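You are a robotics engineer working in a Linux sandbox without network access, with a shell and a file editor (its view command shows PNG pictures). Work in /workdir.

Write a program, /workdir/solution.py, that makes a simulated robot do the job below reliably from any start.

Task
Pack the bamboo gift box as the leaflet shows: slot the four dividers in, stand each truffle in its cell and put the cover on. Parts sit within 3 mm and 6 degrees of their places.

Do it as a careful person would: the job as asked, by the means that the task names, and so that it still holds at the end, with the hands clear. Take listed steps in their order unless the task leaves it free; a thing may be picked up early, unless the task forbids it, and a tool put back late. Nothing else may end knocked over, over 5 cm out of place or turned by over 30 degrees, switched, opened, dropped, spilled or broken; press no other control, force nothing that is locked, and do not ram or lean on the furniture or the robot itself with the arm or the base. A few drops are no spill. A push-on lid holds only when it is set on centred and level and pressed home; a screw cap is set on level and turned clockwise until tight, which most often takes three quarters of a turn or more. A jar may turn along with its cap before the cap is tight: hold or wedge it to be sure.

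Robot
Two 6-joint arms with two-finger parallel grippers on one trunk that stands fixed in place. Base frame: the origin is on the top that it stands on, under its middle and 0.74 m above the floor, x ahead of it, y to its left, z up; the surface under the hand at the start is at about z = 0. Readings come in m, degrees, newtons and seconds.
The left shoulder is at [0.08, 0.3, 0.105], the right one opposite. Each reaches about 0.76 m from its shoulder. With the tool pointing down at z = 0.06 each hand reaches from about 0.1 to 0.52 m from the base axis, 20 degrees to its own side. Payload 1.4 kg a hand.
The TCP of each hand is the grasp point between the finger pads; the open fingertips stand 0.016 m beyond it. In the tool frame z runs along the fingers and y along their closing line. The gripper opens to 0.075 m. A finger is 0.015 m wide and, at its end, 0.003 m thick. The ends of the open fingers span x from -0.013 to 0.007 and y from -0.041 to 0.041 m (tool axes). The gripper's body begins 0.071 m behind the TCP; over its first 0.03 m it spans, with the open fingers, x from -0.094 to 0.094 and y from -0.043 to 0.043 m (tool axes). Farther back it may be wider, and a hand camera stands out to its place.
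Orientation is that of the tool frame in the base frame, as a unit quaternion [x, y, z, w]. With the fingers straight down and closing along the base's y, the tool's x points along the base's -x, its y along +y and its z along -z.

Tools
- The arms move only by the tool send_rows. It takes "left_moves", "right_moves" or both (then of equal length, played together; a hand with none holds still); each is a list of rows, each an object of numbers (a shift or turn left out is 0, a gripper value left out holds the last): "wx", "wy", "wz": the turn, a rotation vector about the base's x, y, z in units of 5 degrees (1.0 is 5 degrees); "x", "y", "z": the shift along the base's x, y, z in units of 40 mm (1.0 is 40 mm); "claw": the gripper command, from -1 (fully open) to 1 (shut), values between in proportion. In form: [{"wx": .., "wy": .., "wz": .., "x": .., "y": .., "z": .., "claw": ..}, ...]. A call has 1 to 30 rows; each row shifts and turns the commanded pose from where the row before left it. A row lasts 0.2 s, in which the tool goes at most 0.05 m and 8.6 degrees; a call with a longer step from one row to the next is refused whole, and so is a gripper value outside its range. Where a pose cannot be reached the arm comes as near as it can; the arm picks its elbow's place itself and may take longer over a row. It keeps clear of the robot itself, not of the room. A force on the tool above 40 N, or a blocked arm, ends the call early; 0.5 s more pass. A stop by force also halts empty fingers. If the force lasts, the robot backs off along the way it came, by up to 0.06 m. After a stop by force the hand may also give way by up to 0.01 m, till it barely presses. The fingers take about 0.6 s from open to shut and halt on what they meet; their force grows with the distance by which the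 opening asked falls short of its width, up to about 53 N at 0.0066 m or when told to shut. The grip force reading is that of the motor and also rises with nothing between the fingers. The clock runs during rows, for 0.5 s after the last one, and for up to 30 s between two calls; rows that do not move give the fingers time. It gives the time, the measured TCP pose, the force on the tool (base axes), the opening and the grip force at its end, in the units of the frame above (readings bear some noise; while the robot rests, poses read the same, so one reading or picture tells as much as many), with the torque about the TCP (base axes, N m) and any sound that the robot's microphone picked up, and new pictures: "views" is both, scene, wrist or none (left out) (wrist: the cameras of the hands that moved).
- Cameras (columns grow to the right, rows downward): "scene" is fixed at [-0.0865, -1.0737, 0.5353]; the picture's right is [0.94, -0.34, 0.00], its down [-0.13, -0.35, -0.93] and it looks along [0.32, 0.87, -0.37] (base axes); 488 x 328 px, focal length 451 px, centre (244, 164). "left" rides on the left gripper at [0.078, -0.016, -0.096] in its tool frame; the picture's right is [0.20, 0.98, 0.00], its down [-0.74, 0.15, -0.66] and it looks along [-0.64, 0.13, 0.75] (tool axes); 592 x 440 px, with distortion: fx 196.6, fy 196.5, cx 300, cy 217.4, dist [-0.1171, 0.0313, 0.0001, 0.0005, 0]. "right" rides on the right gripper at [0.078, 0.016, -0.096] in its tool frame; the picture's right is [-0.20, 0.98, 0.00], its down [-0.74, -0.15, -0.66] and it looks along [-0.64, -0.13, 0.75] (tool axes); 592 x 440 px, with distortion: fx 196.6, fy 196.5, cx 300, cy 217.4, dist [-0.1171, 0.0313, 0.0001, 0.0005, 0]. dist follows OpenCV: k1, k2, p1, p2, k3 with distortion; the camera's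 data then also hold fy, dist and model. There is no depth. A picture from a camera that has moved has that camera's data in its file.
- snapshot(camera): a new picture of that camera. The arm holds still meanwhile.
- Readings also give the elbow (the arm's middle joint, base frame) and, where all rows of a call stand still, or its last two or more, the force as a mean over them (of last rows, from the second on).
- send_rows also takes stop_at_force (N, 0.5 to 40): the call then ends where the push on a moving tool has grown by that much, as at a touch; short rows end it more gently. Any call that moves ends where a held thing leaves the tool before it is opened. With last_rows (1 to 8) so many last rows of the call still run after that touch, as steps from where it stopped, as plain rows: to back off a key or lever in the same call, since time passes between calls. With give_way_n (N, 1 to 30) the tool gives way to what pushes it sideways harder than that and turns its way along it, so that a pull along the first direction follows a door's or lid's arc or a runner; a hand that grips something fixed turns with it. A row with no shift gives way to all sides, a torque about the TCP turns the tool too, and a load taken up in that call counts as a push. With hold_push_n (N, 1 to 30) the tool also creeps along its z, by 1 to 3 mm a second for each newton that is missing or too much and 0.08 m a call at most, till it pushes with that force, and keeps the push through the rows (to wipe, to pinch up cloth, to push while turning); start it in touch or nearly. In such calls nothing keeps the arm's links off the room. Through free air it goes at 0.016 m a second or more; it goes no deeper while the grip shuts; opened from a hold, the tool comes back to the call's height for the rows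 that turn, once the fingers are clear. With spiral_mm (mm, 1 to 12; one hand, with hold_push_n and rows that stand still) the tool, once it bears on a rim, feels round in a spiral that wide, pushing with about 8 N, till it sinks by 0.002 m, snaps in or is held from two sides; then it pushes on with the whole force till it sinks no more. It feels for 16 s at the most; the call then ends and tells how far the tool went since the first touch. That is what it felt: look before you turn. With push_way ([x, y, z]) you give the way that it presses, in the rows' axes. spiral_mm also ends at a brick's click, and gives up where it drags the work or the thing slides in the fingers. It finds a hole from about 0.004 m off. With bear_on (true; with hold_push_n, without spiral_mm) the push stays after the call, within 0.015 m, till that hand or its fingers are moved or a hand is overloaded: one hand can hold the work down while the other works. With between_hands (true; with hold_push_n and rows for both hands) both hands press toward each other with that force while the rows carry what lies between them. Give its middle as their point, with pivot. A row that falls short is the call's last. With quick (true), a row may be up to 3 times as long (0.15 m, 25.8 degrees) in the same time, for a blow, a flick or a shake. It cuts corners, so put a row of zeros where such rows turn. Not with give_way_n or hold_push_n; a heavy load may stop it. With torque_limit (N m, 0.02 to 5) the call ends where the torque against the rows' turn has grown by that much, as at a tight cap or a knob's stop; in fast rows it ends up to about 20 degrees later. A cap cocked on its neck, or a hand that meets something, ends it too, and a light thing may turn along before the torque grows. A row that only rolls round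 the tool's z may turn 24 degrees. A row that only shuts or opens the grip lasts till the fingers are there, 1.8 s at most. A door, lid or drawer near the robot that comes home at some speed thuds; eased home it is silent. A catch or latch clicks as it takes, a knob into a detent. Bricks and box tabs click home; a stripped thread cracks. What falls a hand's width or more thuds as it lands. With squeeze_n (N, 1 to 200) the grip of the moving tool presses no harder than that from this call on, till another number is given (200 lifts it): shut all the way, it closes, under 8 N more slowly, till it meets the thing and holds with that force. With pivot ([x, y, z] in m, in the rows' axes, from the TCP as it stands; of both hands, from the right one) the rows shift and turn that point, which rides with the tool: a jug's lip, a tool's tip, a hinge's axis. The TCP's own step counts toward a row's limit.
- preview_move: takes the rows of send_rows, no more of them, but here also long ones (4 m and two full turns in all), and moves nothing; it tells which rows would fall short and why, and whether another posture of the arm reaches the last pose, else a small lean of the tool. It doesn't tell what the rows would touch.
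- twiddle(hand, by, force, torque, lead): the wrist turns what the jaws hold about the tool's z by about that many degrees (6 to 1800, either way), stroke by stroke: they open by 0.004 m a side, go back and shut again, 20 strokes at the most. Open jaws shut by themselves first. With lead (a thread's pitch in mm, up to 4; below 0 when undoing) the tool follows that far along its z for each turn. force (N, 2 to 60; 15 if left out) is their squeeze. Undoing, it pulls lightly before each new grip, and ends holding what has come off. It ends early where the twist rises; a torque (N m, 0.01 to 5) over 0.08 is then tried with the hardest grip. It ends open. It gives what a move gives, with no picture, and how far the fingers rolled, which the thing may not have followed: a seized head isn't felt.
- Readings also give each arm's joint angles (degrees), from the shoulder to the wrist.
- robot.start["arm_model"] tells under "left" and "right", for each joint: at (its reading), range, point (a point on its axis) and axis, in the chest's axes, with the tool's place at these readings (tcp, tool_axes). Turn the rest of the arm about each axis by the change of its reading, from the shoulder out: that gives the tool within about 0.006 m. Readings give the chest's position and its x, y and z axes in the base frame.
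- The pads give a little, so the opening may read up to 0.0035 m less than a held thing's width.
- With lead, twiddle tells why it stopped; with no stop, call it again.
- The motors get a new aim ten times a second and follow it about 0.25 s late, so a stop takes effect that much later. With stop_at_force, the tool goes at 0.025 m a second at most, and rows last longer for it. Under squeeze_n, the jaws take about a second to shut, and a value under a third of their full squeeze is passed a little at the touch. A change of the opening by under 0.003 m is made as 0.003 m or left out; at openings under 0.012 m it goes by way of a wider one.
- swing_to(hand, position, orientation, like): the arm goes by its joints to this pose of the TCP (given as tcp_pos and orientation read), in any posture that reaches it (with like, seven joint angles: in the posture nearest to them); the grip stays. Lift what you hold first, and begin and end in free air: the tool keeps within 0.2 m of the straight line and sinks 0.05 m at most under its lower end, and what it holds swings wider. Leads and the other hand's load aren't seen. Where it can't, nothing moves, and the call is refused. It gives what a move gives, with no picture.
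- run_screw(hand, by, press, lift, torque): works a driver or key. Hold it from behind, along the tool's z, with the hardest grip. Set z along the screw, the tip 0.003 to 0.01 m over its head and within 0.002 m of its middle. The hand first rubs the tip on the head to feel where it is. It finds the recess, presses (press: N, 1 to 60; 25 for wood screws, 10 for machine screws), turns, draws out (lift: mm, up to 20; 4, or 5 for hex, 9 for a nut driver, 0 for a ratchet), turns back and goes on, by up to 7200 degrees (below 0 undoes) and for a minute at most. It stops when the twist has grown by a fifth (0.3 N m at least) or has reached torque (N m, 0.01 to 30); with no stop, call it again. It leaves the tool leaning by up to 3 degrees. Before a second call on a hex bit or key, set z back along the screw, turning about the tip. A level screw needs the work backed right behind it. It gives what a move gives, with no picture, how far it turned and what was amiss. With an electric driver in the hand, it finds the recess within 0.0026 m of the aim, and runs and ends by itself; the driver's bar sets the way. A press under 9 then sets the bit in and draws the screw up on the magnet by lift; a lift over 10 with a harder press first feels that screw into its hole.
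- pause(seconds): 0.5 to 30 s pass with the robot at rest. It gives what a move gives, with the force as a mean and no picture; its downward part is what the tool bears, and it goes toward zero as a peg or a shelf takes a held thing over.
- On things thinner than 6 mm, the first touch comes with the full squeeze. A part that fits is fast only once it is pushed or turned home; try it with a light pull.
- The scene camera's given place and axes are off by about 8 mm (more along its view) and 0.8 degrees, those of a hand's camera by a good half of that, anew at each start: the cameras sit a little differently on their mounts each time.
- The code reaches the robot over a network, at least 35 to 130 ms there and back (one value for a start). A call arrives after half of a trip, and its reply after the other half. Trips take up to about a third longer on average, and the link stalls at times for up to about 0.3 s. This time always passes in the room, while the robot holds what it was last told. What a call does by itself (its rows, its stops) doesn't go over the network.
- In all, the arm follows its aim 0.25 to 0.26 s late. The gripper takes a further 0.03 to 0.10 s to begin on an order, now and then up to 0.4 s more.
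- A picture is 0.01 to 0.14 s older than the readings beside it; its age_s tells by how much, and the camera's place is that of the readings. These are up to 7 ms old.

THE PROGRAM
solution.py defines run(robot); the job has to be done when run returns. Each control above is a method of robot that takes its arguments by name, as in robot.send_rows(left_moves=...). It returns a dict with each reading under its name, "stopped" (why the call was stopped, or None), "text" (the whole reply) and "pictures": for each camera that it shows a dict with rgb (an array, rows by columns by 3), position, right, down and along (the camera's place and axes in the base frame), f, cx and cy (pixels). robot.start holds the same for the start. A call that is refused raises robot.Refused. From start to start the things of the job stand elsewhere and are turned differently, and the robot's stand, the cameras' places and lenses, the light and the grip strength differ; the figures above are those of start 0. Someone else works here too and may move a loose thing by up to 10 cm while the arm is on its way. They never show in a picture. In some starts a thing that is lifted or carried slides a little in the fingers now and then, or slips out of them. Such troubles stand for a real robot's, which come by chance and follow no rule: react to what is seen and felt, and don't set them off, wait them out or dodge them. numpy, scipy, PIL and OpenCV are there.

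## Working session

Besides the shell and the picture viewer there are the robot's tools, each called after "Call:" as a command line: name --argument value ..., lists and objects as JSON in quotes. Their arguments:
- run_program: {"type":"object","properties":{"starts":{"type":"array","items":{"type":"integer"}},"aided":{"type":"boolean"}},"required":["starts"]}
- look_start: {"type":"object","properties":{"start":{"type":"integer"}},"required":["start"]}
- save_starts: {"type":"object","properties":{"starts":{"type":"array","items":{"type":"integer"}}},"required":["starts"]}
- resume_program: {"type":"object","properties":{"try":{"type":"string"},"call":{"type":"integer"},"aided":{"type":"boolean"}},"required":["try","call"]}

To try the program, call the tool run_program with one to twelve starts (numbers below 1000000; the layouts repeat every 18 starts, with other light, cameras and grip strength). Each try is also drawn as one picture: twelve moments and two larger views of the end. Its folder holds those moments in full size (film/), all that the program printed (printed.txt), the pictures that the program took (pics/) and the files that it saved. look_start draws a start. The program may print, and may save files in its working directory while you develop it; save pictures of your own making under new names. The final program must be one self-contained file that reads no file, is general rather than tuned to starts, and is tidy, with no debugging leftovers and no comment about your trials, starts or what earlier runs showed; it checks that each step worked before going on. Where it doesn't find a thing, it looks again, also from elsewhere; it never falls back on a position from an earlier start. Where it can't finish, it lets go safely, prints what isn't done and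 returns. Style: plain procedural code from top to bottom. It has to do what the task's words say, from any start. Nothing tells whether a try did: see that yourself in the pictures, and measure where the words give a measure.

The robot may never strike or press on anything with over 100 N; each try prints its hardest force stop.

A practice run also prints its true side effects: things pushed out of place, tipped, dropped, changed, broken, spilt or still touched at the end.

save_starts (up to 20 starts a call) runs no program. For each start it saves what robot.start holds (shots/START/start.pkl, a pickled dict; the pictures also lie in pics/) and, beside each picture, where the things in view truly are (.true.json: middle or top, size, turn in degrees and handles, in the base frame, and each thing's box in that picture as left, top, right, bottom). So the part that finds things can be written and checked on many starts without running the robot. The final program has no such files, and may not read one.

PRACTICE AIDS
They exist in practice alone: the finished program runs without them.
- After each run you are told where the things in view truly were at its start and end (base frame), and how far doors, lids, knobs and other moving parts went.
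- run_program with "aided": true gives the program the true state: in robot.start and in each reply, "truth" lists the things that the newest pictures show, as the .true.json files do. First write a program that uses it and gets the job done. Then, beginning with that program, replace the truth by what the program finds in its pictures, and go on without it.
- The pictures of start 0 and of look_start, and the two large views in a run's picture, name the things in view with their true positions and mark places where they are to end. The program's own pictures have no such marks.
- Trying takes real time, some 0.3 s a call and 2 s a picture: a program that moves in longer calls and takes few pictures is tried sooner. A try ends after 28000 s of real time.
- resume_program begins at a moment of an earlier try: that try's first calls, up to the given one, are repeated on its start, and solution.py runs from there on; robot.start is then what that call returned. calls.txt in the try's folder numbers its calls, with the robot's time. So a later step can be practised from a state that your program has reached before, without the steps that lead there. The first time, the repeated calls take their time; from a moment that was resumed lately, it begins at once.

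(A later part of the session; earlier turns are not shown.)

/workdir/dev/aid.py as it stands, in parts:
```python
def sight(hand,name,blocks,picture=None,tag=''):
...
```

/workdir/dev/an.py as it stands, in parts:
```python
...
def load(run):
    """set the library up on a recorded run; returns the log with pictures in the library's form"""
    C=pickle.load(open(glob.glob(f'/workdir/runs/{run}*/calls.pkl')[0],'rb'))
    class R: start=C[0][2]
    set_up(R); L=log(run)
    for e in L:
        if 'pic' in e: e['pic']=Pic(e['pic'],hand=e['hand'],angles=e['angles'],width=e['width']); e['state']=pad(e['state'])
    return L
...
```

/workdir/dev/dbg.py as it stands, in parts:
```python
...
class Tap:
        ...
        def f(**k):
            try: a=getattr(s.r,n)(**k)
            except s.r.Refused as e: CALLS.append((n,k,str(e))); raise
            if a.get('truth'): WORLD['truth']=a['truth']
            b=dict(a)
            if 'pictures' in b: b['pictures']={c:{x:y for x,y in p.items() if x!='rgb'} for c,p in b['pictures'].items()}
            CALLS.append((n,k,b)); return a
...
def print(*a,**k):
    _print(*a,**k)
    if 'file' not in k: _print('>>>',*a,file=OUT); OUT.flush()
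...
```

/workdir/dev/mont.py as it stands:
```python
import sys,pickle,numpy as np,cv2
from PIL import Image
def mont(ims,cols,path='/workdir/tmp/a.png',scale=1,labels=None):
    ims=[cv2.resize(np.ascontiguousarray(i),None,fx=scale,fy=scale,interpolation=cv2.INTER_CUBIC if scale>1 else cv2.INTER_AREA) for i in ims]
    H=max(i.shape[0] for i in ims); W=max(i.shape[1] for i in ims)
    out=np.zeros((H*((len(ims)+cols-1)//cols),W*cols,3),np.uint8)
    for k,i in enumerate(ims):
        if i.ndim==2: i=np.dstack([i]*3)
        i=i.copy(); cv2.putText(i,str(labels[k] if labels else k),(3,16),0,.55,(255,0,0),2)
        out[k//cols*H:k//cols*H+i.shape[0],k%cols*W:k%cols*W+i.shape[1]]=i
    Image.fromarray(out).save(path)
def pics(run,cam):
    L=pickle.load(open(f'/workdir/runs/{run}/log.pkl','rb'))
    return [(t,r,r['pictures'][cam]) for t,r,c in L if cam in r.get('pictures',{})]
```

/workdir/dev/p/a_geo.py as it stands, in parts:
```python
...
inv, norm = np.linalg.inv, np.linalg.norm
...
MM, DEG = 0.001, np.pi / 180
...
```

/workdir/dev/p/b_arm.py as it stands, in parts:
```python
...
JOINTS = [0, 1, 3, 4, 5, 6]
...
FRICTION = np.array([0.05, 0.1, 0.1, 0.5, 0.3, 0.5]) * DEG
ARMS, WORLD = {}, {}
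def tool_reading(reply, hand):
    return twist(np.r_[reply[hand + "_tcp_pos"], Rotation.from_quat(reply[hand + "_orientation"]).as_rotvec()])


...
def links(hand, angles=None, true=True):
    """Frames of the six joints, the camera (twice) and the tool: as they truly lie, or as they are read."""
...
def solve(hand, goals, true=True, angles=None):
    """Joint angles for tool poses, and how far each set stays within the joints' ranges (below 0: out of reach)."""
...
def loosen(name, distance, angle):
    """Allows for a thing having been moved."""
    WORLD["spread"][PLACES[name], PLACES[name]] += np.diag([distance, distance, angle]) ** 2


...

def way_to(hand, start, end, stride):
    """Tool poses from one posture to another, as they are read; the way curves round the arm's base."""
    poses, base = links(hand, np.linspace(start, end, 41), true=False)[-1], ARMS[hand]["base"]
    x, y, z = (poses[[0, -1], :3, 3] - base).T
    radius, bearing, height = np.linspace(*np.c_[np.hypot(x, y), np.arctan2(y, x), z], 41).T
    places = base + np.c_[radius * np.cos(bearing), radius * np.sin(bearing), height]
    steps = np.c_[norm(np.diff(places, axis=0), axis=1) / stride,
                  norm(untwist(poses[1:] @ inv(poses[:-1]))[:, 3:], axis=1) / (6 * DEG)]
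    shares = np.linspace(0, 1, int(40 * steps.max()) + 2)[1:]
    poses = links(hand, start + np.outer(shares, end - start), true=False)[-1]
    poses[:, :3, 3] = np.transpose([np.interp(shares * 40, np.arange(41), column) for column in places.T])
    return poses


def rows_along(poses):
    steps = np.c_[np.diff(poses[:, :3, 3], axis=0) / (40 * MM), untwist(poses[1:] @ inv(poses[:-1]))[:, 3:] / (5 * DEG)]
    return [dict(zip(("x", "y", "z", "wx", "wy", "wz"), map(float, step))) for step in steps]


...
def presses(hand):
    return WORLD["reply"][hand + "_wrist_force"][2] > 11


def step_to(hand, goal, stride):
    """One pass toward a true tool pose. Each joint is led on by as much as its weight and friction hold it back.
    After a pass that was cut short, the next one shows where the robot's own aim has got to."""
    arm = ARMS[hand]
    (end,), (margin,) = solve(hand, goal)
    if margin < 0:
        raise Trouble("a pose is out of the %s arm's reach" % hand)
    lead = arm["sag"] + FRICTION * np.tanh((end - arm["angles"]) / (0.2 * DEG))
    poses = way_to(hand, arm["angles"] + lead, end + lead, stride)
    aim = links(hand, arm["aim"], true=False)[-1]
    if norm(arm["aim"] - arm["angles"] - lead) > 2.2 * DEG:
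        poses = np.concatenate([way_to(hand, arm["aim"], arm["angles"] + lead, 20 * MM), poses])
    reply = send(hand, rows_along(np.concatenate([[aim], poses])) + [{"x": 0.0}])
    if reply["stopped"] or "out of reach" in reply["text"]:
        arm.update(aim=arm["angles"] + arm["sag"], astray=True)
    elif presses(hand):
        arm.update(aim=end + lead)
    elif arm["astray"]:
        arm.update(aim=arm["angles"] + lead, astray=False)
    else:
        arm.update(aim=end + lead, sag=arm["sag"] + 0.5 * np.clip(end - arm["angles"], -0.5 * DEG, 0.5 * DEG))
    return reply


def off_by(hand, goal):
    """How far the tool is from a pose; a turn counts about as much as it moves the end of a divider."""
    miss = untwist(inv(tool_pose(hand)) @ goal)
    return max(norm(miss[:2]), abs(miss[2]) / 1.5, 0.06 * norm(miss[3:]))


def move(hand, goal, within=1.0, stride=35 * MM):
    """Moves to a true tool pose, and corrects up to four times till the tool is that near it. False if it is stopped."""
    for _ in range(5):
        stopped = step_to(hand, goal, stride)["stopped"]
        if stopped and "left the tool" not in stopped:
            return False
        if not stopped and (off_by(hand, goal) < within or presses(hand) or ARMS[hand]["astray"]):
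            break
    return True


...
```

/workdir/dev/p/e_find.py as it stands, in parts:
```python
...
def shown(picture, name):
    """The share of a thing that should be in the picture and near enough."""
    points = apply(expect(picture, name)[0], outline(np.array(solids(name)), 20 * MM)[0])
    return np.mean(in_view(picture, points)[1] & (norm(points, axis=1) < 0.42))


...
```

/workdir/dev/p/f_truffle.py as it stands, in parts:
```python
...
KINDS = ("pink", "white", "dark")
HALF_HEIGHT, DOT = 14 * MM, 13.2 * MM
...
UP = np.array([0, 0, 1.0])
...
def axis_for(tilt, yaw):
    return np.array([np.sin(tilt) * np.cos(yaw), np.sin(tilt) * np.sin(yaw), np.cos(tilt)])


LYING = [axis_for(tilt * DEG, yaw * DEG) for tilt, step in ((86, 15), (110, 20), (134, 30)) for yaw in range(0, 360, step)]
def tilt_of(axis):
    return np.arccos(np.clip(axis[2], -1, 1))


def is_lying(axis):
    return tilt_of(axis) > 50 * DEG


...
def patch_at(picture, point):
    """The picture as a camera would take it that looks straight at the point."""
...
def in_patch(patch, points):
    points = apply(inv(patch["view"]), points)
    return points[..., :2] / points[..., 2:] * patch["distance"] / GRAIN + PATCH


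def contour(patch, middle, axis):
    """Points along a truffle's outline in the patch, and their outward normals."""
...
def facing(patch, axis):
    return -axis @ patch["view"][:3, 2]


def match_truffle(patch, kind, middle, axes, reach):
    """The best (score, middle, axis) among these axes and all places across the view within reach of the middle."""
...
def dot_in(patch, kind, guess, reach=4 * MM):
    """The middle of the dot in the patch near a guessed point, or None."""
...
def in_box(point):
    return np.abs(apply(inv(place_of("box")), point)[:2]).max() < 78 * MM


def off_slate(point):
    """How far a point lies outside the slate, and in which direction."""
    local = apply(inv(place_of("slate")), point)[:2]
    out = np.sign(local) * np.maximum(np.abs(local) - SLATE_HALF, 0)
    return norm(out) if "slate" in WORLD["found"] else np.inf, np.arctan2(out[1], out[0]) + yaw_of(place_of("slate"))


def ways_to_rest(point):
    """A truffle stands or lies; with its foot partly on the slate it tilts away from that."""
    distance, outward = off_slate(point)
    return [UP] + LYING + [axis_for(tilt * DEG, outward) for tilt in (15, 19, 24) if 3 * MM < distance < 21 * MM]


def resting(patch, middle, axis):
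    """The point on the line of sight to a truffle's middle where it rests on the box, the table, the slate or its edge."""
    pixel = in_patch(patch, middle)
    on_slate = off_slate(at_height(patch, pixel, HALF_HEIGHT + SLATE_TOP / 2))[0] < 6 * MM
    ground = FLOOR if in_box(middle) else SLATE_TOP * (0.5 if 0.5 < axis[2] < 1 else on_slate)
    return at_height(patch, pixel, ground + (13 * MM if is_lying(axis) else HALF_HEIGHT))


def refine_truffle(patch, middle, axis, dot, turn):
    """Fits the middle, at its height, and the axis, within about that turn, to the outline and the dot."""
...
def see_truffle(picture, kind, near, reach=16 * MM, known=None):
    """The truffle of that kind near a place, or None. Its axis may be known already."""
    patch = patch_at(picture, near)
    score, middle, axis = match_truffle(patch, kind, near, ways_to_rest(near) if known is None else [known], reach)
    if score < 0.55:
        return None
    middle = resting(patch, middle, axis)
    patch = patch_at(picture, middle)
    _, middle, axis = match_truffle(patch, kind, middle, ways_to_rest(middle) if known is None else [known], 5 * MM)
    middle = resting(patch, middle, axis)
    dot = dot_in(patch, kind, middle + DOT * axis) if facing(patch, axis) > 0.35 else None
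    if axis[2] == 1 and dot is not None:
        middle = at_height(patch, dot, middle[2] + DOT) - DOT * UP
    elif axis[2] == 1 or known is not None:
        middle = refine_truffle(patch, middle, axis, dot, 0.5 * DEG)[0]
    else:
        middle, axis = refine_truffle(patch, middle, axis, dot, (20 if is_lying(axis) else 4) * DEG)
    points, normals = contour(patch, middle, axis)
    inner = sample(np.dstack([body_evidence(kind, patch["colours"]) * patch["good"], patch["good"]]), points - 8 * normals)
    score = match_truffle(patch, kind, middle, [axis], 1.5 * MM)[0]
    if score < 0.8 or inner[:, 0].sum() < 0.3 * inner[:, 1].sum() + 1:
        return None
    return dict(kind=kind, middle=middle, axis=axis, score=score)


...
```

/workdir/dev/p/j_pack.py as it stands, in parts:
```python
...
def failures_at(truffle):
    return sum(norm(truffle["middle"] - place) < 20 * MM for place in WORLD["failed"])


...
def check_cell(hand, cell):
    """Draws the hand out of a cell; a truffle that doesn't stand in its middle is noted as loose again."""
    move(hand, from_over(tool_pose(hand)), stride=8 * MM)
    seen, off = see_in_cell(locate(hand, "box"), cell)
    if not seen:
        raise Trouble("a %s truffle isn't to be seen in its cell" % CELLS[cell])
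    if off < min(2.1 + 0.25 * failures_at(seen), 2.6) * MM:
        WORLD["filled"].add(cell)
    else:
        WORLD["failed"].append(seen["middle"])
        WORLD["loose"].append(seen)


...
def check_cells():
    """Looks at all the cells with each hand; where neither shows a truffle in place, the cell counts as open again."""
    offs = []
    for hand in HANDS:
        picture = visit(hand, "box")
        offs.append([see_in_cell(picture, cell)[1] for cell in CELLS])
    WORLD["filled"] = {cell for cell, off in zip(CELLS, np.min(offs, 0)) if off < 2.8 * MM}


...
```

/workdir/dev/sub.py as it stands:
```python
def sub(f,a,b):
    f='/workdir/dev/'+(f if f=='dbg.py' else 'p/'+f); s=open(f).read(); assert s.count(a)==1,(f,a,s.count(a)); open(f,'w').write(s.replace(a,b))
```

View /workdir/tmp/m.png

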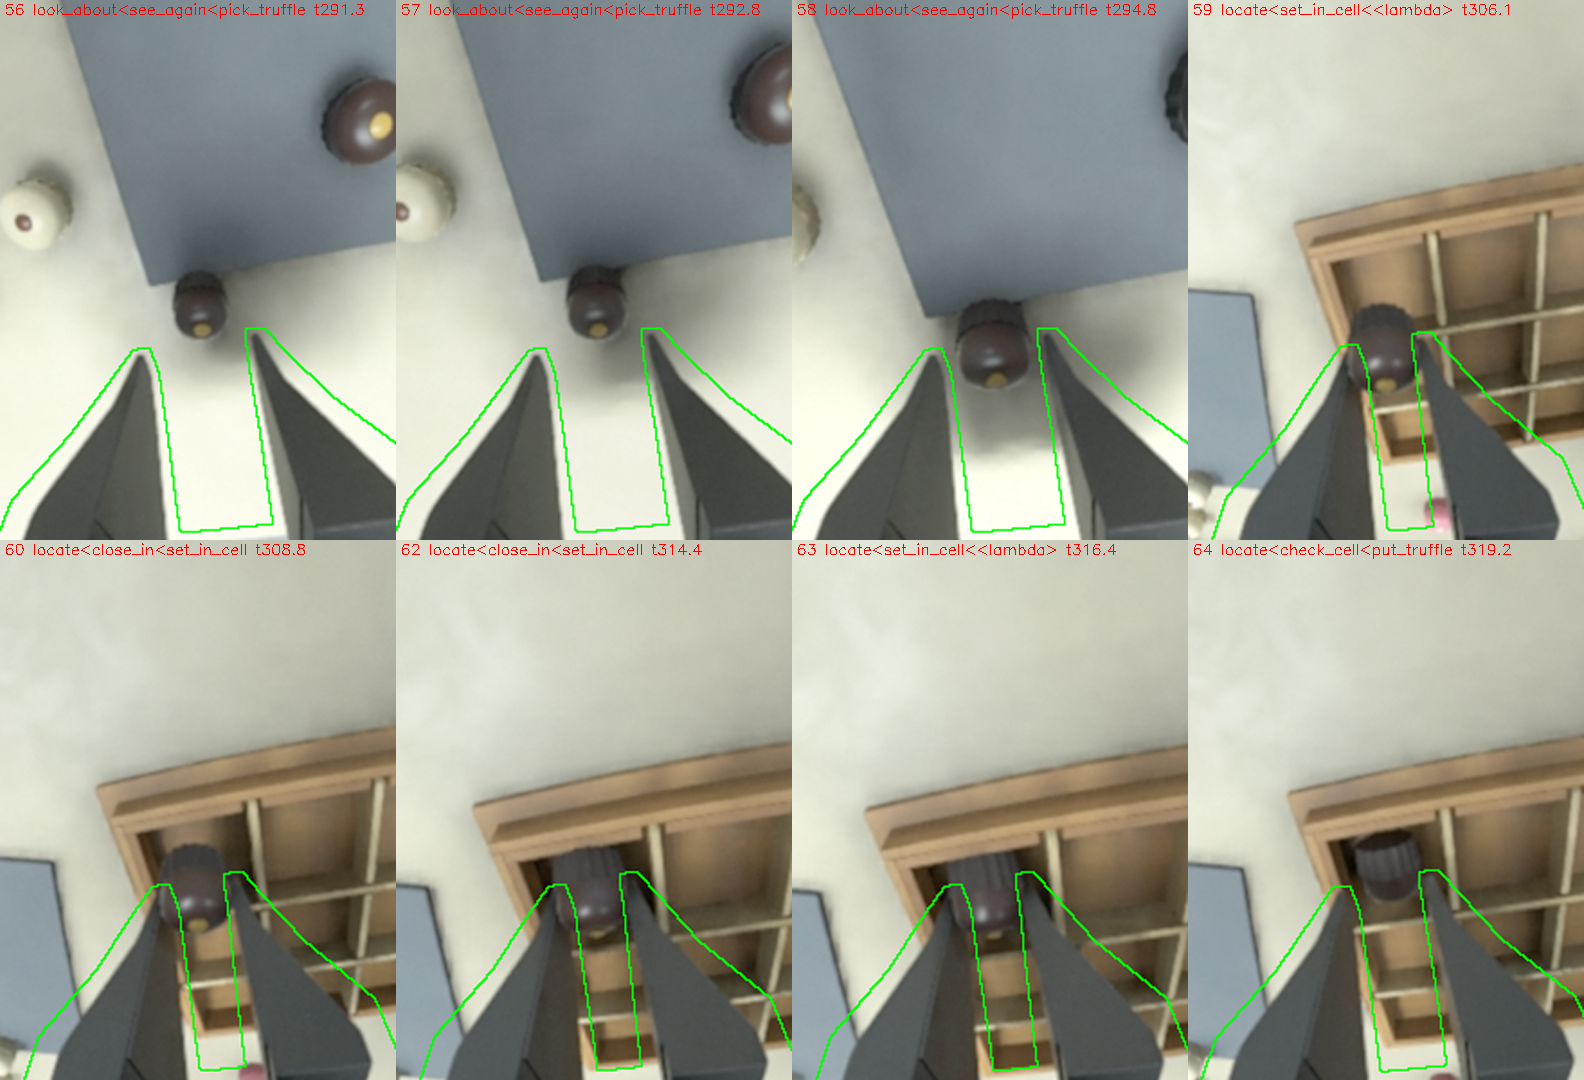

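```bash
cd /workdir; grep -E 'inspect|see_again|pick_truffle' runs/039_start5/trace.txt | grep -E -B1 "pic(8[5-9]|9[0-2]|11[7-9]|12[0-4]) " | cut -c1-150; cat > tmp/fr.py <<'EOF'
exec(open('/workdir/dev/an.py').read())
def restore(e):
    WORLD.update(e['world']); WORLD['state']=e['state']; ARMS[e['hand']]['eye']=e['eye']; WORLD['found']={'box','slate','stand','cover'}; p=e['pic']
    for name in ("box", "slate"):
        if shown(p, name) > 0.35:
            loosen(name, 0.3 * MM, 0.1 * DEG); sight(p, name)
    return p
for run in sys.argv[1:]:
    L=load(run); prev=None
    for k,e in enumerate(L):
        S=e.get('seen',[])
        if S and S[0][0]=='see_again' and prev=='inspect':
            who,kind,near,r=S[0]; p=restore(e); f=see_truffle(p,kind,near,20*MM)
            if not r or not f or abs(f['score']-r['score'])>0.1 or f['axis']@r['axis']<0.99:
                print(run,k,kind,r and '%.2f t%.0f'%(r['score'],tilt_of(r['axis'])/DEG),f and '%.2f t%.0f'%(f['score'],tilt_of(f['axis'])/DEG),'%.0f'%(off_slate(near)[0]*1e3))
        if S: prev=S[0][0]
EOF
python tmp/fr.py 038_start3 038_start4 039_start0 039_start1 039_start2 039_start5
```

```text
t410.0 c319 pick_truffle right x1 to [ 361.1 -163.4   66.3] miss [-0.5 -0.2 -2.8 -0.  -0.7  0.1] F[0.0, -0.3, -1.9] w24.9/2.2  
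   inspect white pic88 [ 434.6 -104.5   20. ] d[-2.2  4.  -0. ] tilt 0 s1.83
   inspect dark pic88 [ 493.3 -140.1   14. ] d[-1.8  2.   0. ] tilt 0 s2.01
t433.5 c339 pick_truffle right x1 to [ 485.4 -142.2   73.8] miss [ 0.  -0.6 -1.4  0.1  0.1 -0.1] F[-4.4, -0.9, -1.0] w40.9/0.1  
   see_again dark pic89 [ 491.2 -140.8   14. ] d[-2.1 -0.7  0. ] tilt 0 s2.00
t438.7 c345 pick_truffle right x5 to [ 483.2 -142.9   61.8] miss [ 0.6  0.6  0.8 -0.2  0.1 -0.1] F[-2.0, -1.4, 0.2] w40.9/0.0  
   see_again dark pic90 [ 493.  -139.8   14. ] d[1.9 1.  0. ] tilt 0 s1.95
t443.5 c350 pick_truffle right x4 to [ 489.8 -140.7   27.2] miss [ 0.1 -0.5 -0.5 -0.  -0.1  0. ] F[9.0, 3.0, 1.0] w40.9/0.0  
   see_again dark pic91 [ 494.6 -138.8   14. ] d[ 1.6  1.  -0. ] tilt 0 s1.92
--
t552.9 c443 pick_truffle right x1 to [ 429.3 -109.1   68.4] miss [ 0.6 -0.1 -2.1 -0.  -0.4 -0. ] F[2.4, 1.7, -1.5] w24.6/2.1  
   inspect pink pic119 [503.2   7.8  14. ] d[-3.8  1.4  0. ] tilt 0 s1.77
t590.0 c473 pick_truffle left x3 to [492.7  18.3  72.2] miss [-2.9 -0.3 -2.6 -0.2 -0.7  0.2] F[-0.9, 0.5, -1.1] w40.7/0.1  
   see_again pink pic120 [502.4   9.2  14. ] d[-0.8  1.4  0. ] tilt 0 s2.06
t595.7 c479 pick_truffle left x5 to [491.9  19.7  60.2] miss [ 3.1  0.8  2.4  0.2  0.8 -0.2] F[2.7, -1.8, 1.1] w40.7/0.1  
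   see_again pink pic121 [502.4   7.5  14. ] d[ 0.1 -1.8  0. ] tilt 0 s2.06
t597.9 c482 pick_truffle left x2 to [491.9  17.9  60.2] miss [-0.7 -0.1 -0.4 -0.1 -0.3  0. ] F[5.4, -3.2, 2.1] w40.7/0.0  
   see_again pink pic122 [502.6   7.5  14. ] d[ 0.1  0.  -0. ] tilt 0 s2.05
t603.0 c487 pick_truffle left x4 to [498.9  11.2  26.6] miss [0.8 0.2 1.  0.  0.2 0. ] F[-3.0, 1.7, -2.2] w40.7/0.0  
   see_again pink pic123 [504.8   5.9  14. ] d[ 2.2 -1.7  0. ] tilt 0 s1.54
039_start2 56 dark 1.13 t0 1.39 t16 15
```

```bash
cd /workdir; cat >> dev/an.py <<'EOF'
def restore(e):
    WORLD.update(e['world']); WORLD['state']=e['state']; ARMS[e['hand']]['eye']=e['eye']; WORLD['found']={'box','slate','stand','cover'}; p=e['pic']
    for name in ("box", "slate"):
        if shown(p, name) > 0.35:
            loosen(name, 0.3 * MM, 0.1 * DEG); sight(p, name)
    return p
def overlay(p,near,rs):
    patch=patch_at(p,near); im=cv2.resize(np.clip(patch['colours']**.6*220,0,255).astype(np.uint8),None,fx=2,fy=2)
    for r,c in zip(rs,((0,255,0),(255,0,0),(0,0,255))):
        if r:
            for q in list(contour(patch,r['middle'],r['axis'])[0])+[in_patch(patch,r['middle']+DOT*r['axis'])]: cv2.circle(im,tuple((q*2+.5).round().astype(int).tolist()),1,c,-1)
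    return im
EOF
cat > tmp/t1.py <<'EOF'
exec(open('/workdir/dev/an.py').read())
L=load('039_start2'); ims=[]
print([ (t['centre'],t['tilt']) for t in L[55]['truth'] if 'truffle' in t['name']])
for k in (55,56,57,58):
    e=L[k]; p=restore(e); who,kind,near,r=e['seen'][0]
    patch=patch_at(p,near); d,o=off_slate(near); print(k,d,o/DEG,facing(patch,UP))
    for yaw in (o,o-15*DEG,o+15*DEG): print([round(float(match_truffle(patch,kind,near,[axis_for(t*DEG,yaw)],10*MM)[0]),2) for t in (0,10,15,19,24,30,36,42)])
    ims.append(overlay(p,near,[r,see_truffle(p,kind,near,20*MM)]))
cv2.imwrite('tmp/m.png',np.hstack(ims)[...,::-1])
EOF
python tmp/t1.py
```

```text
[([0.142, -0.233, 0.014], 0), ([0.334, -0.264, 0.02], 0), ([0.262, -0.326, 0.017], 19), ([0.142, -0.293, 0.014], 0), ([0.415, -0.195, 0.02], 0), ([0.488, -0.22, 0.014], 0), ([0.203, -0.269, 0.014], 0), ([0.445, 0.07, 0.014], 0), ([0.44, 0.021, 0.014], 0)]
55 0.012270530204144814 -89.32865150369732 0.9487256612925319
[1.97, 1.92, 1.9, 1.87, 1.84, 1.78, 1.59, 1.45]
[1.97, 1.92, 1.9, 1.89, 1.85, 1.67, 1.51, 1.38]
[1.97, 1.91, 1.87, 1.85, 1.82, 1.75, 1.63, 1.44]
56 0.015327418048001473 -89.37122150466591 0.8805398822973816
[1.36, 1.46, 1.52, 1.48, 1.43, 1.31, 1.26, 1.23]
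[1.36, 1.49, 1.54, 1.53, 1.49, 1.39, 1.27, 1.26]
[1.36, 1.4, 1.37, 1.31, 1.29, 1.21, 1.16, 1.16]
57 0.018432057898262688 -89.38230280431293 0.8740029469788236
[1.01, 1.02, 1.11, 1.19, 1.27, 1.25, 1.21, 1.21]
[1.01, 0.96, 1.05, 1.11, 1.21, 1.21, 1.19, 1.19]
[1.01, 0.97, 1.09, 1.14, 1.2, 1.18, 1.14, 1.1]
58 0.018440253119170497 -89.4231814904308 0.8098084539721924
[0.84, 0.94, 1.07, 1.14, 1.19, 1.19, 1.17, 1.14]
[0.84, 0.93, 1.09, 1.15, 1.14, 1.15, 1.15, 1.14]
[0.84, 0.92, 1.06, 1.14, 1.15, 1.12, 1.07, 1.06]
```

View /workdir/tmp/m.png

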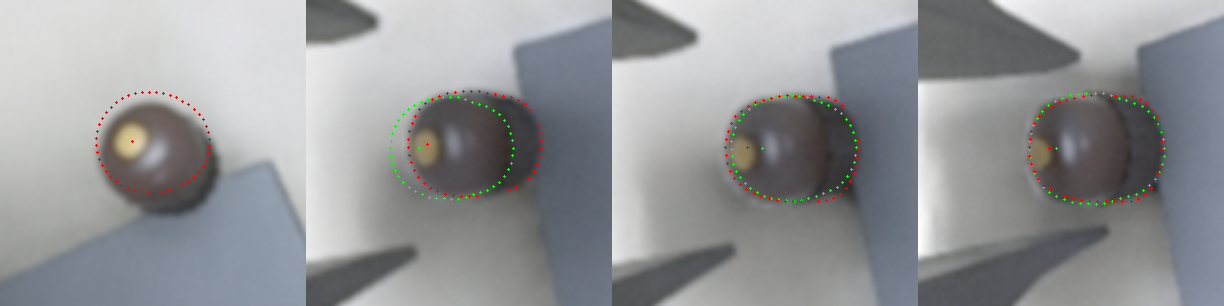

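```bash
cd /workdir; cat > tmp/t2.py <<'EOF'
exec(open('/workdir/dev/an.py').read())
R=[]
for run in sys.argv[1:]:
    L=load(run); prev=None
    for k,e in enumerate(L):
        S=e.get('seen',[])
        if S and (S[0][0]=='inspect' or S[0][0]=='see_again' and prev=='inspect'):
            p=restore(e)
            for who,kind,near,r in S:
                if not r or is_lying(r['axis']) or in_box(r['middle']): continue
                patch=patch_at(p,r['middle']); _,m,_=match_truffle(patch,kind,r['middle'],[UP],5*MM); m=resting(patch,m,UP)
                dot=dot_in(patch,kind,r['middle']+DOT*r['axis'])
                m,a=refine_truffle(patch,m,UP,dot,40*DEG)
                t=min((t for t in e['truth'] if kind in t['name']),key=lambda t:norm(t['centre']-m),default={'tilt':-1})
                v=patch['view'][:2,2]/norm(patch['view'][:2,2])
                R.append((run,k,who,kind,t['tilt'],np.arcsin(a[:2]@v)/DEG,np.arcsin(a[:2]@[-v[1],v[0]])/DEG,off_slate(r['middle'])[0]*1e3,np.arcsin(a@axis_for(90*DEG,off_slate(r['middle'])[1]))/DEG))
        if S: prev=S[0][0]
for who in ('inspect','see_again'):
  for kind in KINDS:
    a=np.array([r[5:7] for r in R if r[2]==who and r[3]==kind and r[4]==0]); print(who,kind,len(a),a.mean(0),a.std(0),abs(a).max(0))
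for r in R:
    if r[4]!=0 or 2<r[7]<22: print(*r[:5],np.array(r[5:]))
EOF
python tmp/t2.py 038_start3 038_start4 039_start0 039_start1 039_start2 039_start5
```

```text
inspect pink 7 [ 0.1 -0.4] [1.7 0.4] [3.  1.1]
inspect white 32 [-1.4  1.5] [2.2 1.2] [6.8 4.1]
inspect dark 29 [ 0.2 -1.1] [1.4 1. ] [4.3 3.2]
see_again pink 6 [ 1.4 -0.2] [4.9 0.6] [12.3  1.2]
see_again white 25 [-0.5  0.7] [1.4 1.1] [4.7 2.9]
see_again dark 23 [-0.8 -0.6] [0.8 0.8] [2.1 2.8]
039_start0 86 inspect dark 22 [-15.6  -1.    9.4  15.4]
039_start0 87 see_again dark 22 [ 1.1 12.8 12.7 12.8]
039_start2 55 inspect dark 19 [  7.8 -16.1  15.4  18. ]
039_start2 56 see_again dark 19 [28.1  4.  18.5 28.4]
```

```bash
cd /workdir/dev; python - <<'EOF'
from sub import sub
sub('f_truffle.py','''def ways_to_rest(point):
    """A truffle stands or lies; with its foot partly on the slate it tilts away from that."""
    distance, outward = off_slate(point)
    return [UP] + LYING + [axis_for(tilt * DEG, outward) for tilt in (15, 19, 24) if 3 * MM < distance < 21 * MM]
''','''def ways_to_tilt(point):
    """With its foot partly on the slate, a truffle tilts away from that."""
    distance, outward = off_slate(point)
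    return [axis_for(20 * DEG, outward)] if 3 * MM < distance < 22 * MM else []


def ways_to_rest(point):
    return [UP] + LYING + ways_to_tilt(point)
''')
sub('f_truffle.py','''    if axis[2] == 1 and dot is not None:
''','''    if known is None and not is_lying(axis):
        for tilted in ways_to_tilt(middle):
            middle, free = refine_truffle(patch, middle, UP, dot, 40 * DEG)
            axis = tilted if free[:2] @ tilted[:2] > 0.4 * tilted[:2] @ tilted[:2] else UP
            middle = resting(patch, middle, axis)
    if axis[2] == 1 and dot is not None:
''')
sub('j_pack.py','min(2.1 + 0.25 * failures_at(seen), 2.6)','min(1.9 + 0.2 * failures_at(seen), 2.4)')
sub('j_pack.py','if off < 2.8 * MM}','if off < 2.6 * MM}')
sub('b_arm.py','''    poses = links(hand, start + np.outer(shares, end - start), true=False)[-1]
    poses[:, :3, 3] = np.transpose([np.interp(shares * 40, np.arange(41), column) for column in places.T])
    return poses
''','''    angles = start + np.outer(shares, end - start)
    poses = links(hand, angles, true=False)[-1]
    poses[:, :3, 3] = np.transpose([np.interp(shares * 40, np.arange(41), column) for column in places.T])
    angles, margins = solve(hand, poses, False, angles)
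    poses[margins > -1] = links(hand, in_range(hand, angles), true=False)[-1][margins > -1]
    return poses
''')
sub('b_arm.py','''def way_to(''','''def in_range(hand, angles):
    return np.clip(angles, *(ARMS[hand]["limits"] + [DEG, -DEG]).T)


def way_to(''')
sub('b_arm.py','''    lead = arm["sag"] + FRICTION * np.tanh((end - arm["angles"]) / (0.2 * DEG))
''','''    lead = in_range(hand, end + arm["sag"] + FRICTION * np.tanh((end - arm["angles"]) / (0.2 * DEG))) - end
''')
sub('b_arm.py','''    for _ in range(5):
        stopped = step_to(hand, goal, stride)["stopped"]
        if stopped and "left the tool" not in stopped:
            return False
        if not stopped and (off_by(hand, goal) < within or presses(hand) or ARMS[hand]["astray"]):
            break
''','''    for count in range(5):
        stopped = step_to(hand, goal, stride)["stopped"]
        if stopped and "left the tool" not in stopped:
            return False
        if count > 0 if ARMS[hand]["astray"] else off_by(hand, goal) < within or presses(hand):
            break
''')
EOF
cat > ../tmp/t3.py <<'EOF'
exec(open('/workdir/dev/an.py').read())
for run,ks in (('039_start2',(55,56,57,58)),('039_start0',(86,87,88,89))):
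    L=load(run); ims=[]; ax=None
    for k in ks:
        e=L[k]; p=restore(e); who,kind,near,r=e['seen'][0]
        r=see_truffle(p,kind,near,20*MM,ax); ax=r['axis'] if ax is None else ax; print(k,r['middle']*1e3,tilt_of(r['axis'])/DEG,r['score'])
C=pickle.load(open('/workdir/runs/039_start2/calls.pkl','rb')); load('039_start2')
print(ARMS['left']['limits']/DEG+np.c_[C[0][2]['arm_model']['left']['at']][JOINTS])
a=solve('left',tool_reading(C[272][2],'left'),False)[0][0]; T=tool_reading(C[275][2],'left'); T[2,3]=0.094; b=solve('left',T,False)[0][0]
import time; t=time.time(); P=way_to('left',a,b,.035); print(time.time()-t); print((solve('left',P,False)[0]/DEG+np.array(C[0][2]['arm_model']['left']['at'])[JOINTS])[::3]); print(np.abs(np.array([list(r.values()) for r in rows_along(P)])).max(0))
EOF
python ../tmp/t3.py
```

```text
55 [ 271.3 -325.5   17. ] 17.78840740565508 1.885308563709259
56 [ 270.5 -325.8   17. ] 17.78840740565508 1.405697121062096
57 [ 270.7 -325.8   17. ] 17.78840740565508 1.0655810408037314
58 [ 270.7 -326.    17. ] 17.78840740565508 1.133240747674302
86 [ 204.1 -248.    17.1] 20.310796844497386 1.995860993862152
87 [ 201.1 -246.6   17.2] 20.310796844497386 1.902452439069748
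88 [ 200.9 -247.5   18.9] 20.310796844497386 1.9048462510108948
89 [ 200.6 -249.5   21.4] 20.310796844497386 1.9032959342002869
[[-148.  173.]
 [ -88.  118.]
 [   2.  175.]
 [ -88.   88.]
 [   2.  178.]
 [-118.  118.]]
0.005284786224365234
[[  62.8   31.3   71.    83.    68.7 -100.9]
 [  64.2   35.5   64.8   85.6   67.5  -82.2]
 [  65.1   39.8   58.6   87.    66.4  -64.1]
 [  65.5   43.8   53.2   87.    65.3  -46.6]
 [  65.6   46.9   49.5   87.    64.2  -29.3]
 [  65.5   48.6   48.4   87.    63.2  -12.4]
 [  65.3   48.6   50.3   87.    62.3    4.5]
 [  65.2   47.3   54.7   87.    61.3   21.5]
 [  65.2   44.8   60.5   87.    60.3   38.6]
 [  65.6   41.7   67.1   85.6   59.3   56.1]]
[0.1 0.1 0.  0.8 0.3 1.1]
```

```bash
cd /workdir/dev; ./mk dbg e8
```

```text
(no output)
```

Call:
run_program --starts '[6,7,8,9,10,11]' --aided true

```text
start 6: the program ran to its end; ended at 1174 s after 859 calls; force stops 0; side effects: none; picture: runs/040_start6/film.png
truly, at the start (base frame, m): bamboo gift box middle [0.318, 0.065, 0.013], turned -90.0 degrees; notched divider middle [0.243, 0.256, 0.021], turned -91.0 degrees; notched divider middle [0.279, 0.256, 0.021], turned -91.0 degrees; notched divider middle [0.315, 0.256, 0.021], turned -91.0 degrees; notched divider middle [0.351, 0.255, 0.021], turned -91.0 degrees; dark chocolate truffle middle [0.122, 0.138, 0.014], turned 138.0 degrees; dark chocolate truffle middle [0.456, 0.107, 0.014], turned 167.0 degrees; dark chocolate truffle middle [0.487, -0.035, 0.014], turned -88.0 degrees; dark chocolate truffle middle [0.454, 0.03, 0.014], turned -1.0 degrees; white chocolate truffle middle [0.3, -0.216, 0.02], turned 148.0 degrees; white chocolate truffle middle [0.371, -0.278, 0.014], turned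 15.0 degrees; white chocolate truffle middle [0.486, -0.137, 0.014], turned 163.0 degrees; white chocolate truffle middle [0.236, -0.165, 0.02], turned -102.0 degrees; pink chocolate truffle middle [0.35, -0.063, 0.02], turned -179.0 degrees; clear box cover middle [0.539, 0.411, 0.03], turned -20.0 degrees; divider stand middle [0.297, 0.256, 0.01], turned -91.0 degrees
truly, at the end (base frame, m): bamboo gift box middle [0.317, 0.065, 0.013], turned -90.0 degrees; notched divider middle [0.317, 0.041, 0.017], turned -1.0 degrees; notched divider middle [0.317, 0.089, 0.017], turned -1.0 degrees; notched divider middle [0.342, 0.065, 0.017], turned -91.0 degrees; notched divider middle [0.292, 0.066, 0.017], turned -90.0 degrees; dark chocolate truffle middle [0.366, 0.114, 0.022], turned -163.0 degrees; dark chocolate truffle middle [0.27, 0.113, 0.022], turned -58.0 degrees; dark chocolate truffle middle [0.268, 0.016, 0.022], turned 75.0 degrees; dark chocolate truffle middle [0.366, 0.017, 0.022], turned 161.0 degrees; white chocolate truffle middle [0.269, 0.065, 0.022], turned -153.0 degrees; white chocolate truffle middle [0.317, 0.017, 0.022], turned 104.0 degrees; white chocolate truffle middle [0.317, 0.114, 0.022], turned -107.0 degrees; white chocolate truffle middle [0.368, 0.065, 0.022], turned 17.0 degrees; pink chocolate truffle middle [0.315, 0.065, 0.022], turned 135.0 degrees; clear box cover middle [0.316, 0.065, 0.038], turned -90.0 degrees; divider stand middle [0.303, 0.256, 0.01], turned -93.0 degrees
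Starting a step afresh, as the cover isn't between the fingers
The box is packed.
done 4 9 home calls 860 pics 225 cpu 216

start 7: the program ran to its end; ended at 900 s after 643 calls; force stops 0; side effects: none; picture: runs/040_start7/film.png
truly, at the start (base frame, m): bamboo gift box middle [0.237, 0.145, 0.013], turned -91.0 degrees; notched divider middle [0.189, 0.39, 0.021], turned -115.0 degrees; notched divider middle [0.222, 0.374, 0.021], turned -115.0 degrees; notched divider middle [0.254, 0.359, 0.021], turned -115.0 degrees; notched divider middle [0.287, 0.344, 0.021], turned -115.0 degrees; dark chocolate truffle middle [0.412, 0.046, 0.014], turned -88.0 degrees; dark chocolate truffle middle [0.1, -0.081, 0.014], turned 89.0 degrees; dark chocolate truffle middle [0.405, -0.183, 0.014], turned 153.0 degrees; dark chocolate truffle middle [0.395, -0.129, 0.014], turned -151.0 degrees; white chocolate truffle middle [0.301, -0.168, 0.02], turned -12.0 degrees; white chocolate truffle middle [0.266, 0.012, 0.014], turned -44.0 degrees; white chocolate truffle middle [0.362, 0.137, 0.014], turned 58.0 degrees; white chocolate truffle middle [0.336, -0.045, 0.02], turned 162.0 degrees; pink chocolate truffle middle [0.223, -0.199, 0.02], turned -158.0 degrees; clear box cover middle [0.459, 0.386, 0.03], turned 156.0 degrees; divider stand middle [0.238, 0.367, 0.01], turned -115.0 degrees
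truly, at the end (base frame, m): bamboo gift box middle [0.237, 0.145, 0.013], turned -91.0 degrees; notched divider middle [0.237, 0.121, 0.017], turned 179.0 degrees; notched divider middle [0.237, 0.17, 0.017], turned 179.0 degrees; notched divider middle [0.261, 0.145, 0.017], turned 89.0 degrees; notched divider middle [0.213, 0.146, 0.017], turned 89.0 degrees; dark chocolate truffle middle [0.286, 0.195, 0.022], turned 2.0 degrees; dark chocolate truffle middle [0.187, 0.195, 0.022], turned -151.0 degrees; dark chocolate truffle middle [0.189, 0.096, 0.022], turned 153.0 degrees; dark chocolate truffle middle [0.285, 0.096, 0.022], turned 119.0 degrees; white chocolate truffle middle [0.236, 0.096, 0.022], turned -43.0 degrees; white chocolate truffle middle [0.285, 0.146, 0.022], turned 15.0 degrees; white chocolate truffle middle [0.237, 0.195, 0.022], turned 73.0 degrees; white chocolate truffle middle [0.189, 0.147, 0.022], turned 44.0 degrees; pink chocolate truffle middle [0.238, 0.147, 0.022], turned -9.0 degrees; clear box cover middle [0.237, 0.144, 0.038], turned 179.0 degrees; divider stand middle [0.239, 0.366, 0.01], turned -117.0 degrees
Trying again, as the divider doesn't go down into its slots
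Trying again, as the divider doesn't go down into its slots
The box is packed.
done 4 9 home calls 644 pics 168 cpu 158

start 8: the program ran to its end; ended at 1202 s after 878 calls; force stops 0; side effects: none; picture: runs/040_start8/film.png
truly, at the start (base frame, m): bamboo gift box middle [0.324, 0.184, 0.013], turned -93.0 degrees; notched divider middle [0.193, 0.364, 0.021], turned -80.0 degrees; notched divider middle [0.264, 0.377, 0.021], turned -80.0 degrees; notched divider middle [0.299, 0.383, 0.021], turned -80.0 degrees; dark chocolate truffle middle [0.23, -0.032, 0.017], turned -6.0 degrees; dark chocolate truffle middle [0.453, 0.286, 0.014], turned 138.0 degrees; dark chocolate truffle middle [0.493, 0.136, 0.014], turned 154.0 degrees; dark chocolate truffle middle [0.375, -0.234, 0.014], turned -136.0 degrees; white chocolate truffle middle [0.153, 0.128, 0.014], turned 34.0 degrees; white chocolate truffle middle [0.18, 0.051, 0.014], turned -129.0 degrees; white chocolate truffle middle [0.497, -0.072, 0.014], turned -101.0 degrees; white chocolate truffle middle [0.186, -0.131, 0.014], turned -164.0 degrees; pink chocolate truffle middle [0.318, -0.141, 0.02], turned -21.0 degrees; clear box cover middle [0.513, 0.432, 0.03], turned -12.0 degrees; divider stand middle [0.246, 0.373, 0.01], turned -80.0 degrees; slate board middle [0.334, -0.079, 0.003], turned -93.0 degrees
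truly, at the end (base frame, m): bamboo gift box middle [0.324, 0.185, 0.013], turned -93.0 degrees; notched divider middle [0.323, 0.16, 0.017], turned 177.0 degrees; notched divider middle [0.325, 0.21, 0.017], turned 177.0 degrees; notched divider middle [0.348, 0.184, 0.017], turned 87.0 degrees; notched divider middle [0.299, 0.187, 0.017], turned 87.0 degrees; dark chocolate truffle middle [0.37, 0.133, 0.022], turned 59.0 degrees; dark chocolate truffle middle [0.377, 0.231, 0.022], turned 133.0 degrees; dark chocolate truffle middle [0.277, 0.236, 0.022], turned 61.0 degrees; dark chocolate truffle middle [0.273, 0.139, 0.022], turned 23.0 degrees; white chocolate truffle middle [0.326, 0.235, 0.022], turned 91.0 degrees; white chocolate truffle middle [0.372, 0.182, 0.022], turned -72.0 degrees; white chocolate truffle middle [0.276, 0.188, 0.022], turned 42.0 degrees; white chocolate truffle middle [0.32, 0.137, 0.022], turned -2.0 degrees; pink chocolate truffle middle [0.322, 0.186, 0.022], turned 36.0 degrees; clear box cover middle [0.325, 0.185, 0.038], turned 87.0 degrees; divider stand middle [0.244, 0.373, 0.01], turned -79.0 degrees
Starting a step afresh, as the truffle isn't between the fingers
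The box is packed.
done 4 9 home calls 879 pics 235 cpu 235

start 9: the program ran to its end; ended at 2075 s after 1480 calls; force stops 1, the hardest at 40 N; side effects: cb white2 broken; cb dark3 is still touched; picture: runs/040_start9/film.png
truly, at the start (base frame, m): 
truly, at the end (base frame, m): bamboo gift box middle [0.343, 0.122, 0.013], turned -85.0 degrees; notched divider middle [0.345, 0.098, 0.017], turned 5.0 degrees; notched divider middle [0.34, 0.146, 0.017], turned 5.0 degrees; notched divider middle [0.367, 0.125, 0.017], turned -85.0 degrees; notched divider middle [0.318, 0.12, 0.017], turned -85.0 degrees; dark chocolate truffle middle [0.299, 0.07, 0.022], turned 57.0 degrees; dark chocolate truffle middle [0.289, 0.168, 0.022], turned -111.0 degrees; dark chocolate truffle middle [0.397, 0.077, 0.022], turned -97.0 degrees; dark chocolate truffle middle [0.385, 0.169, 0.05], turned -12.0 degrees; white chocolate truffle middle [0.348, 0.074, 0.022], turned 18.0 degrees; white chocolate truffle middle [0.392, 0.128, 0.022], turned 129.0 degrees; white chocolate truffle middle [0.298, 0.119, 0.018], turned 73.0 degrees; white chocolate truffle middle [0.339, 0.171, 0.022], turned -112.0 degrees; pink chocolate truffle middle [0.342, 0.122, 0.022], turned 94.0 degrees; clear box cover middle [0.495, 0.527, 0.03], turned -120.0 degrees; divider stand middle [0.226, 0.337, 0.01], turned -74.0 degrees
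Trying again, as the box is not to be seen
Trying again, as the box is not to be seen
Starting a step afresh, as the box is not to be seen
Starting a step afresh, as the left hand doesn't get to a truffle
Starting a step afresh, as a pink truffle has moved
Trying again, as the box is not to be seen
Trying again, as the box is not to be seen
Starting a step afresh, as the box is not to be seen
Starting a step afresh, as a white truffle isn't where it was
Starting a step afresh, as the right hand doesn't get to a truffle
Trying again, as the box is not to be seen
Starting a step afresh, as the right hand doesn't get to a truffle
Starting a step afresh, as the right hand doesn't get to a truffle
Trying again, as the box is not to be seen
Giving up, as row 1 steps farther than a row can; nothing moved
The hands aren't drawn back, as row 1 steps farther than a row can; nothing moved
Not done: 0 of the dividers, 1 of the truffles and the cover.
done 4 8 off calls 1481 pics 409 cpu 434

start 10: the program ran to its end; ended at 904 s after 657 calls; force stops 0; side effects: none; picture: runs/040_start10/film.png
truly, at the start (base frame, m): bamboo gift box middle [0.215, 0.053, 0.013], turned -169.0 degrees; notched divider middle [0.307, 0.288, 0.021], turned -105.0 degrees; notched divider middle [0.342, 0.279, 0.021], turned -105.0 degrees; notched divider middle [0.377, 0.269, 0.021], turned -105.0 degrees; notched divider middle [0.411, 0.26, 0.021], turned -105.0 degrees; dark chocolate truffle middle [0.308, -0.137, 0.02], turned 144.0 degrees; dark chocolate truffle middle [0.447, -0.001, 0.014], turned 26.0 degrees; dark chocolate truffle middle [0.419, 0.139, 0.014], turned -97.0 degrees; dark chocolate truffle middle [0.18, -0.094, 0.014], turned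 126.0 degrees; white chocolate truffle middle [0.501, -0.187, 0.014], turned -171.0 degrees; white chocolate truffle middle [0.365, -0.225, 0.02], turned -161.0 degrees; white chocolate truffle middle [0.391, -0.144, 0.02], turned 107.0 degrees; white chocolate truffle middle [0.172, -0.15, 0.014], turned 43.0 degrees; pink chocolate truffle middle [0.346, -0.084, 0.02], turned -61.0 degrees; clear box cover middle [0.578, 0.393, 0.03], turned 69.0 degrees; divider stand middle [0.359, 0.274, 0.01], turned -105.0 degrees
truly, at the end (base frame, m): bamboo gift box middle [0.215, 0.053, 0.013], turned -169.0 degrees; notched divider middle [0.21, 0.077, 0.017], turned -169.0 degrees; notched divider middle [0.219, 0.029, 0.017], turned -169.0 degrees; notched divider middle [0.19, 0.048, 0.017], turned 101.0 degrees; notched divider middle [0.238, 0.058, 0.017], turned 101.0 degrees; dark chocolate truffle middle [0.176, -0.003, 0.022], turned -145.0 degrees; dark chocolate truffle middle [0.158, 0.09, 0.022], turned -160.0 degrees; dark chocolate truffle middle [0.253, 0.109, 0.022], turned -176.0 degrees; dark chocolate truffle middle [0.272, 0.014, 0.022], turned 78.0 degrees; white chocolate truffle middle [0.166, 0.043, 0.022], turned 23.0 degrees; white chocolate truffle middle [0.225, 0.004, 0.022], turned -75.0 degrees; white chocolate truffle middle [0.206, 0.101, 0.022], turned 103.0 degrees; white chocolate truffle middle [0.264, 0.061, 0.022], turned 95.0 degrees; pink chocolate truffle middle [0.215, 0.053, 0.022], turned 9.0 degrees; clear box cover middle [0.216, 0.052, 0.038], turned 11.0 degrees; divider stand middle [0.36, 0.274, 0.01], turned -106.0 degrees
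The box is packed.
done 4 9 home calls 658 pics 178 cpu 159

start 11: the program ran to its end; ended at 891 s after 718 calls; force stops 0; side effects: none; picture: runs/040_start11/film.png
truly, at the start (base frame, m): bamboo gift box middle [0.332, 0.044, 0.013], turned 79.0 degrees; notched divider middle [0.333, 0.254, 0.021], turned -91.0 degrees; notched divider middle [0.369, 0.254, 0.021], turned -91.0 degrees; notched divider middle [0.405, 0.253, 0.021], turned -91.0 degrees; notched divider middle [0.441, 0.253, 0.021], turned -91.0 degrees; dark chocolate truffle middle [0.096, 0.055, 0.014], turned -29.0 degrees; dark chocolate truffle middle [0.546, -0.266, 0.014], turned -147.0 degrees; dark chocolate truffle middle [0.249, -0.243, 0.02], turned 174.0 degrees; dark chocolate truffle middle [0.223, -0.299, 0.014], turned -42.0 degrees; white chocolate truffle middle [0.138, 0.004, 0.014], turned 31.0 degrees; white chocolate truffle middle [0.473, 0.046, 0.014], turned 32.0 degrees; white chocolate truffle middle [0.472, -0.186, 0.014], turned 175.0 degrees; white chocolate truffle middle [0.163, -0.087, 0.014], turned -161.0 degrees; pink chocolate truffle middle [0.405, -0.199, 0.02], turned 96.0 degrees; clear box cover middle [0.452, 0.456, 0.03], turned 2.0 degrees; divider stand middle [0.387, 0.253, 0.01], turned -91.0 degrees
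truly, at the end (base frame, m): bamboo gift box middle [0.332, 0.044, 0.013], turned 80.0 degrees; notched divider middle [0.327, 0.02, 0.017], turned -10.0 degrees; notched divider middle [0.336, 0.068, 0.017], turned -10.0 degrees; notched divider middle [0.356, 0.04, 0.017], turned -100.0 degrees; notched divider middle [0.308, 0.049, 0.017], turned -100.0 degrees; dark chocolate truffle middle [0.39, 0.084, 0.022], turned 9.0 degrees; dark chocolate truffle middle [0.372, -0.015, 0.022], turned -114.0 degrees; dark chocolate truffle middle [0.294, 0.102, 0.022], turned -30.0 degrees; dark chocolate truffle middle [0.276, 0.004, 0.022], turned -2.0 degrees; white chocolate truffle middle [0.381, 0.035, 0.022], turned 5.0 degrees; white chocolate truffle middle [0.341, 0.092, 0.022], turned -55.0 degrees; white chocolate truffle middle [0.323, -0.003, 0.022], turned -15.0 degrees; white chocolate truffle middle [0.282, 0.054, 0.022], turned -97.0 degrees; pink chocolate truffle middle [0.331, 0.044, 0.022], turned 70.0 degrees; clear box cover middle [0.333, 0.044, 0.038], turned -101.0 degrees; divider stand middle [0.393, 0.253, 0.01], turned -91.0 degrees
The box is packed.
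done 4 9 home calls 719 pics 199 cpu 181
```

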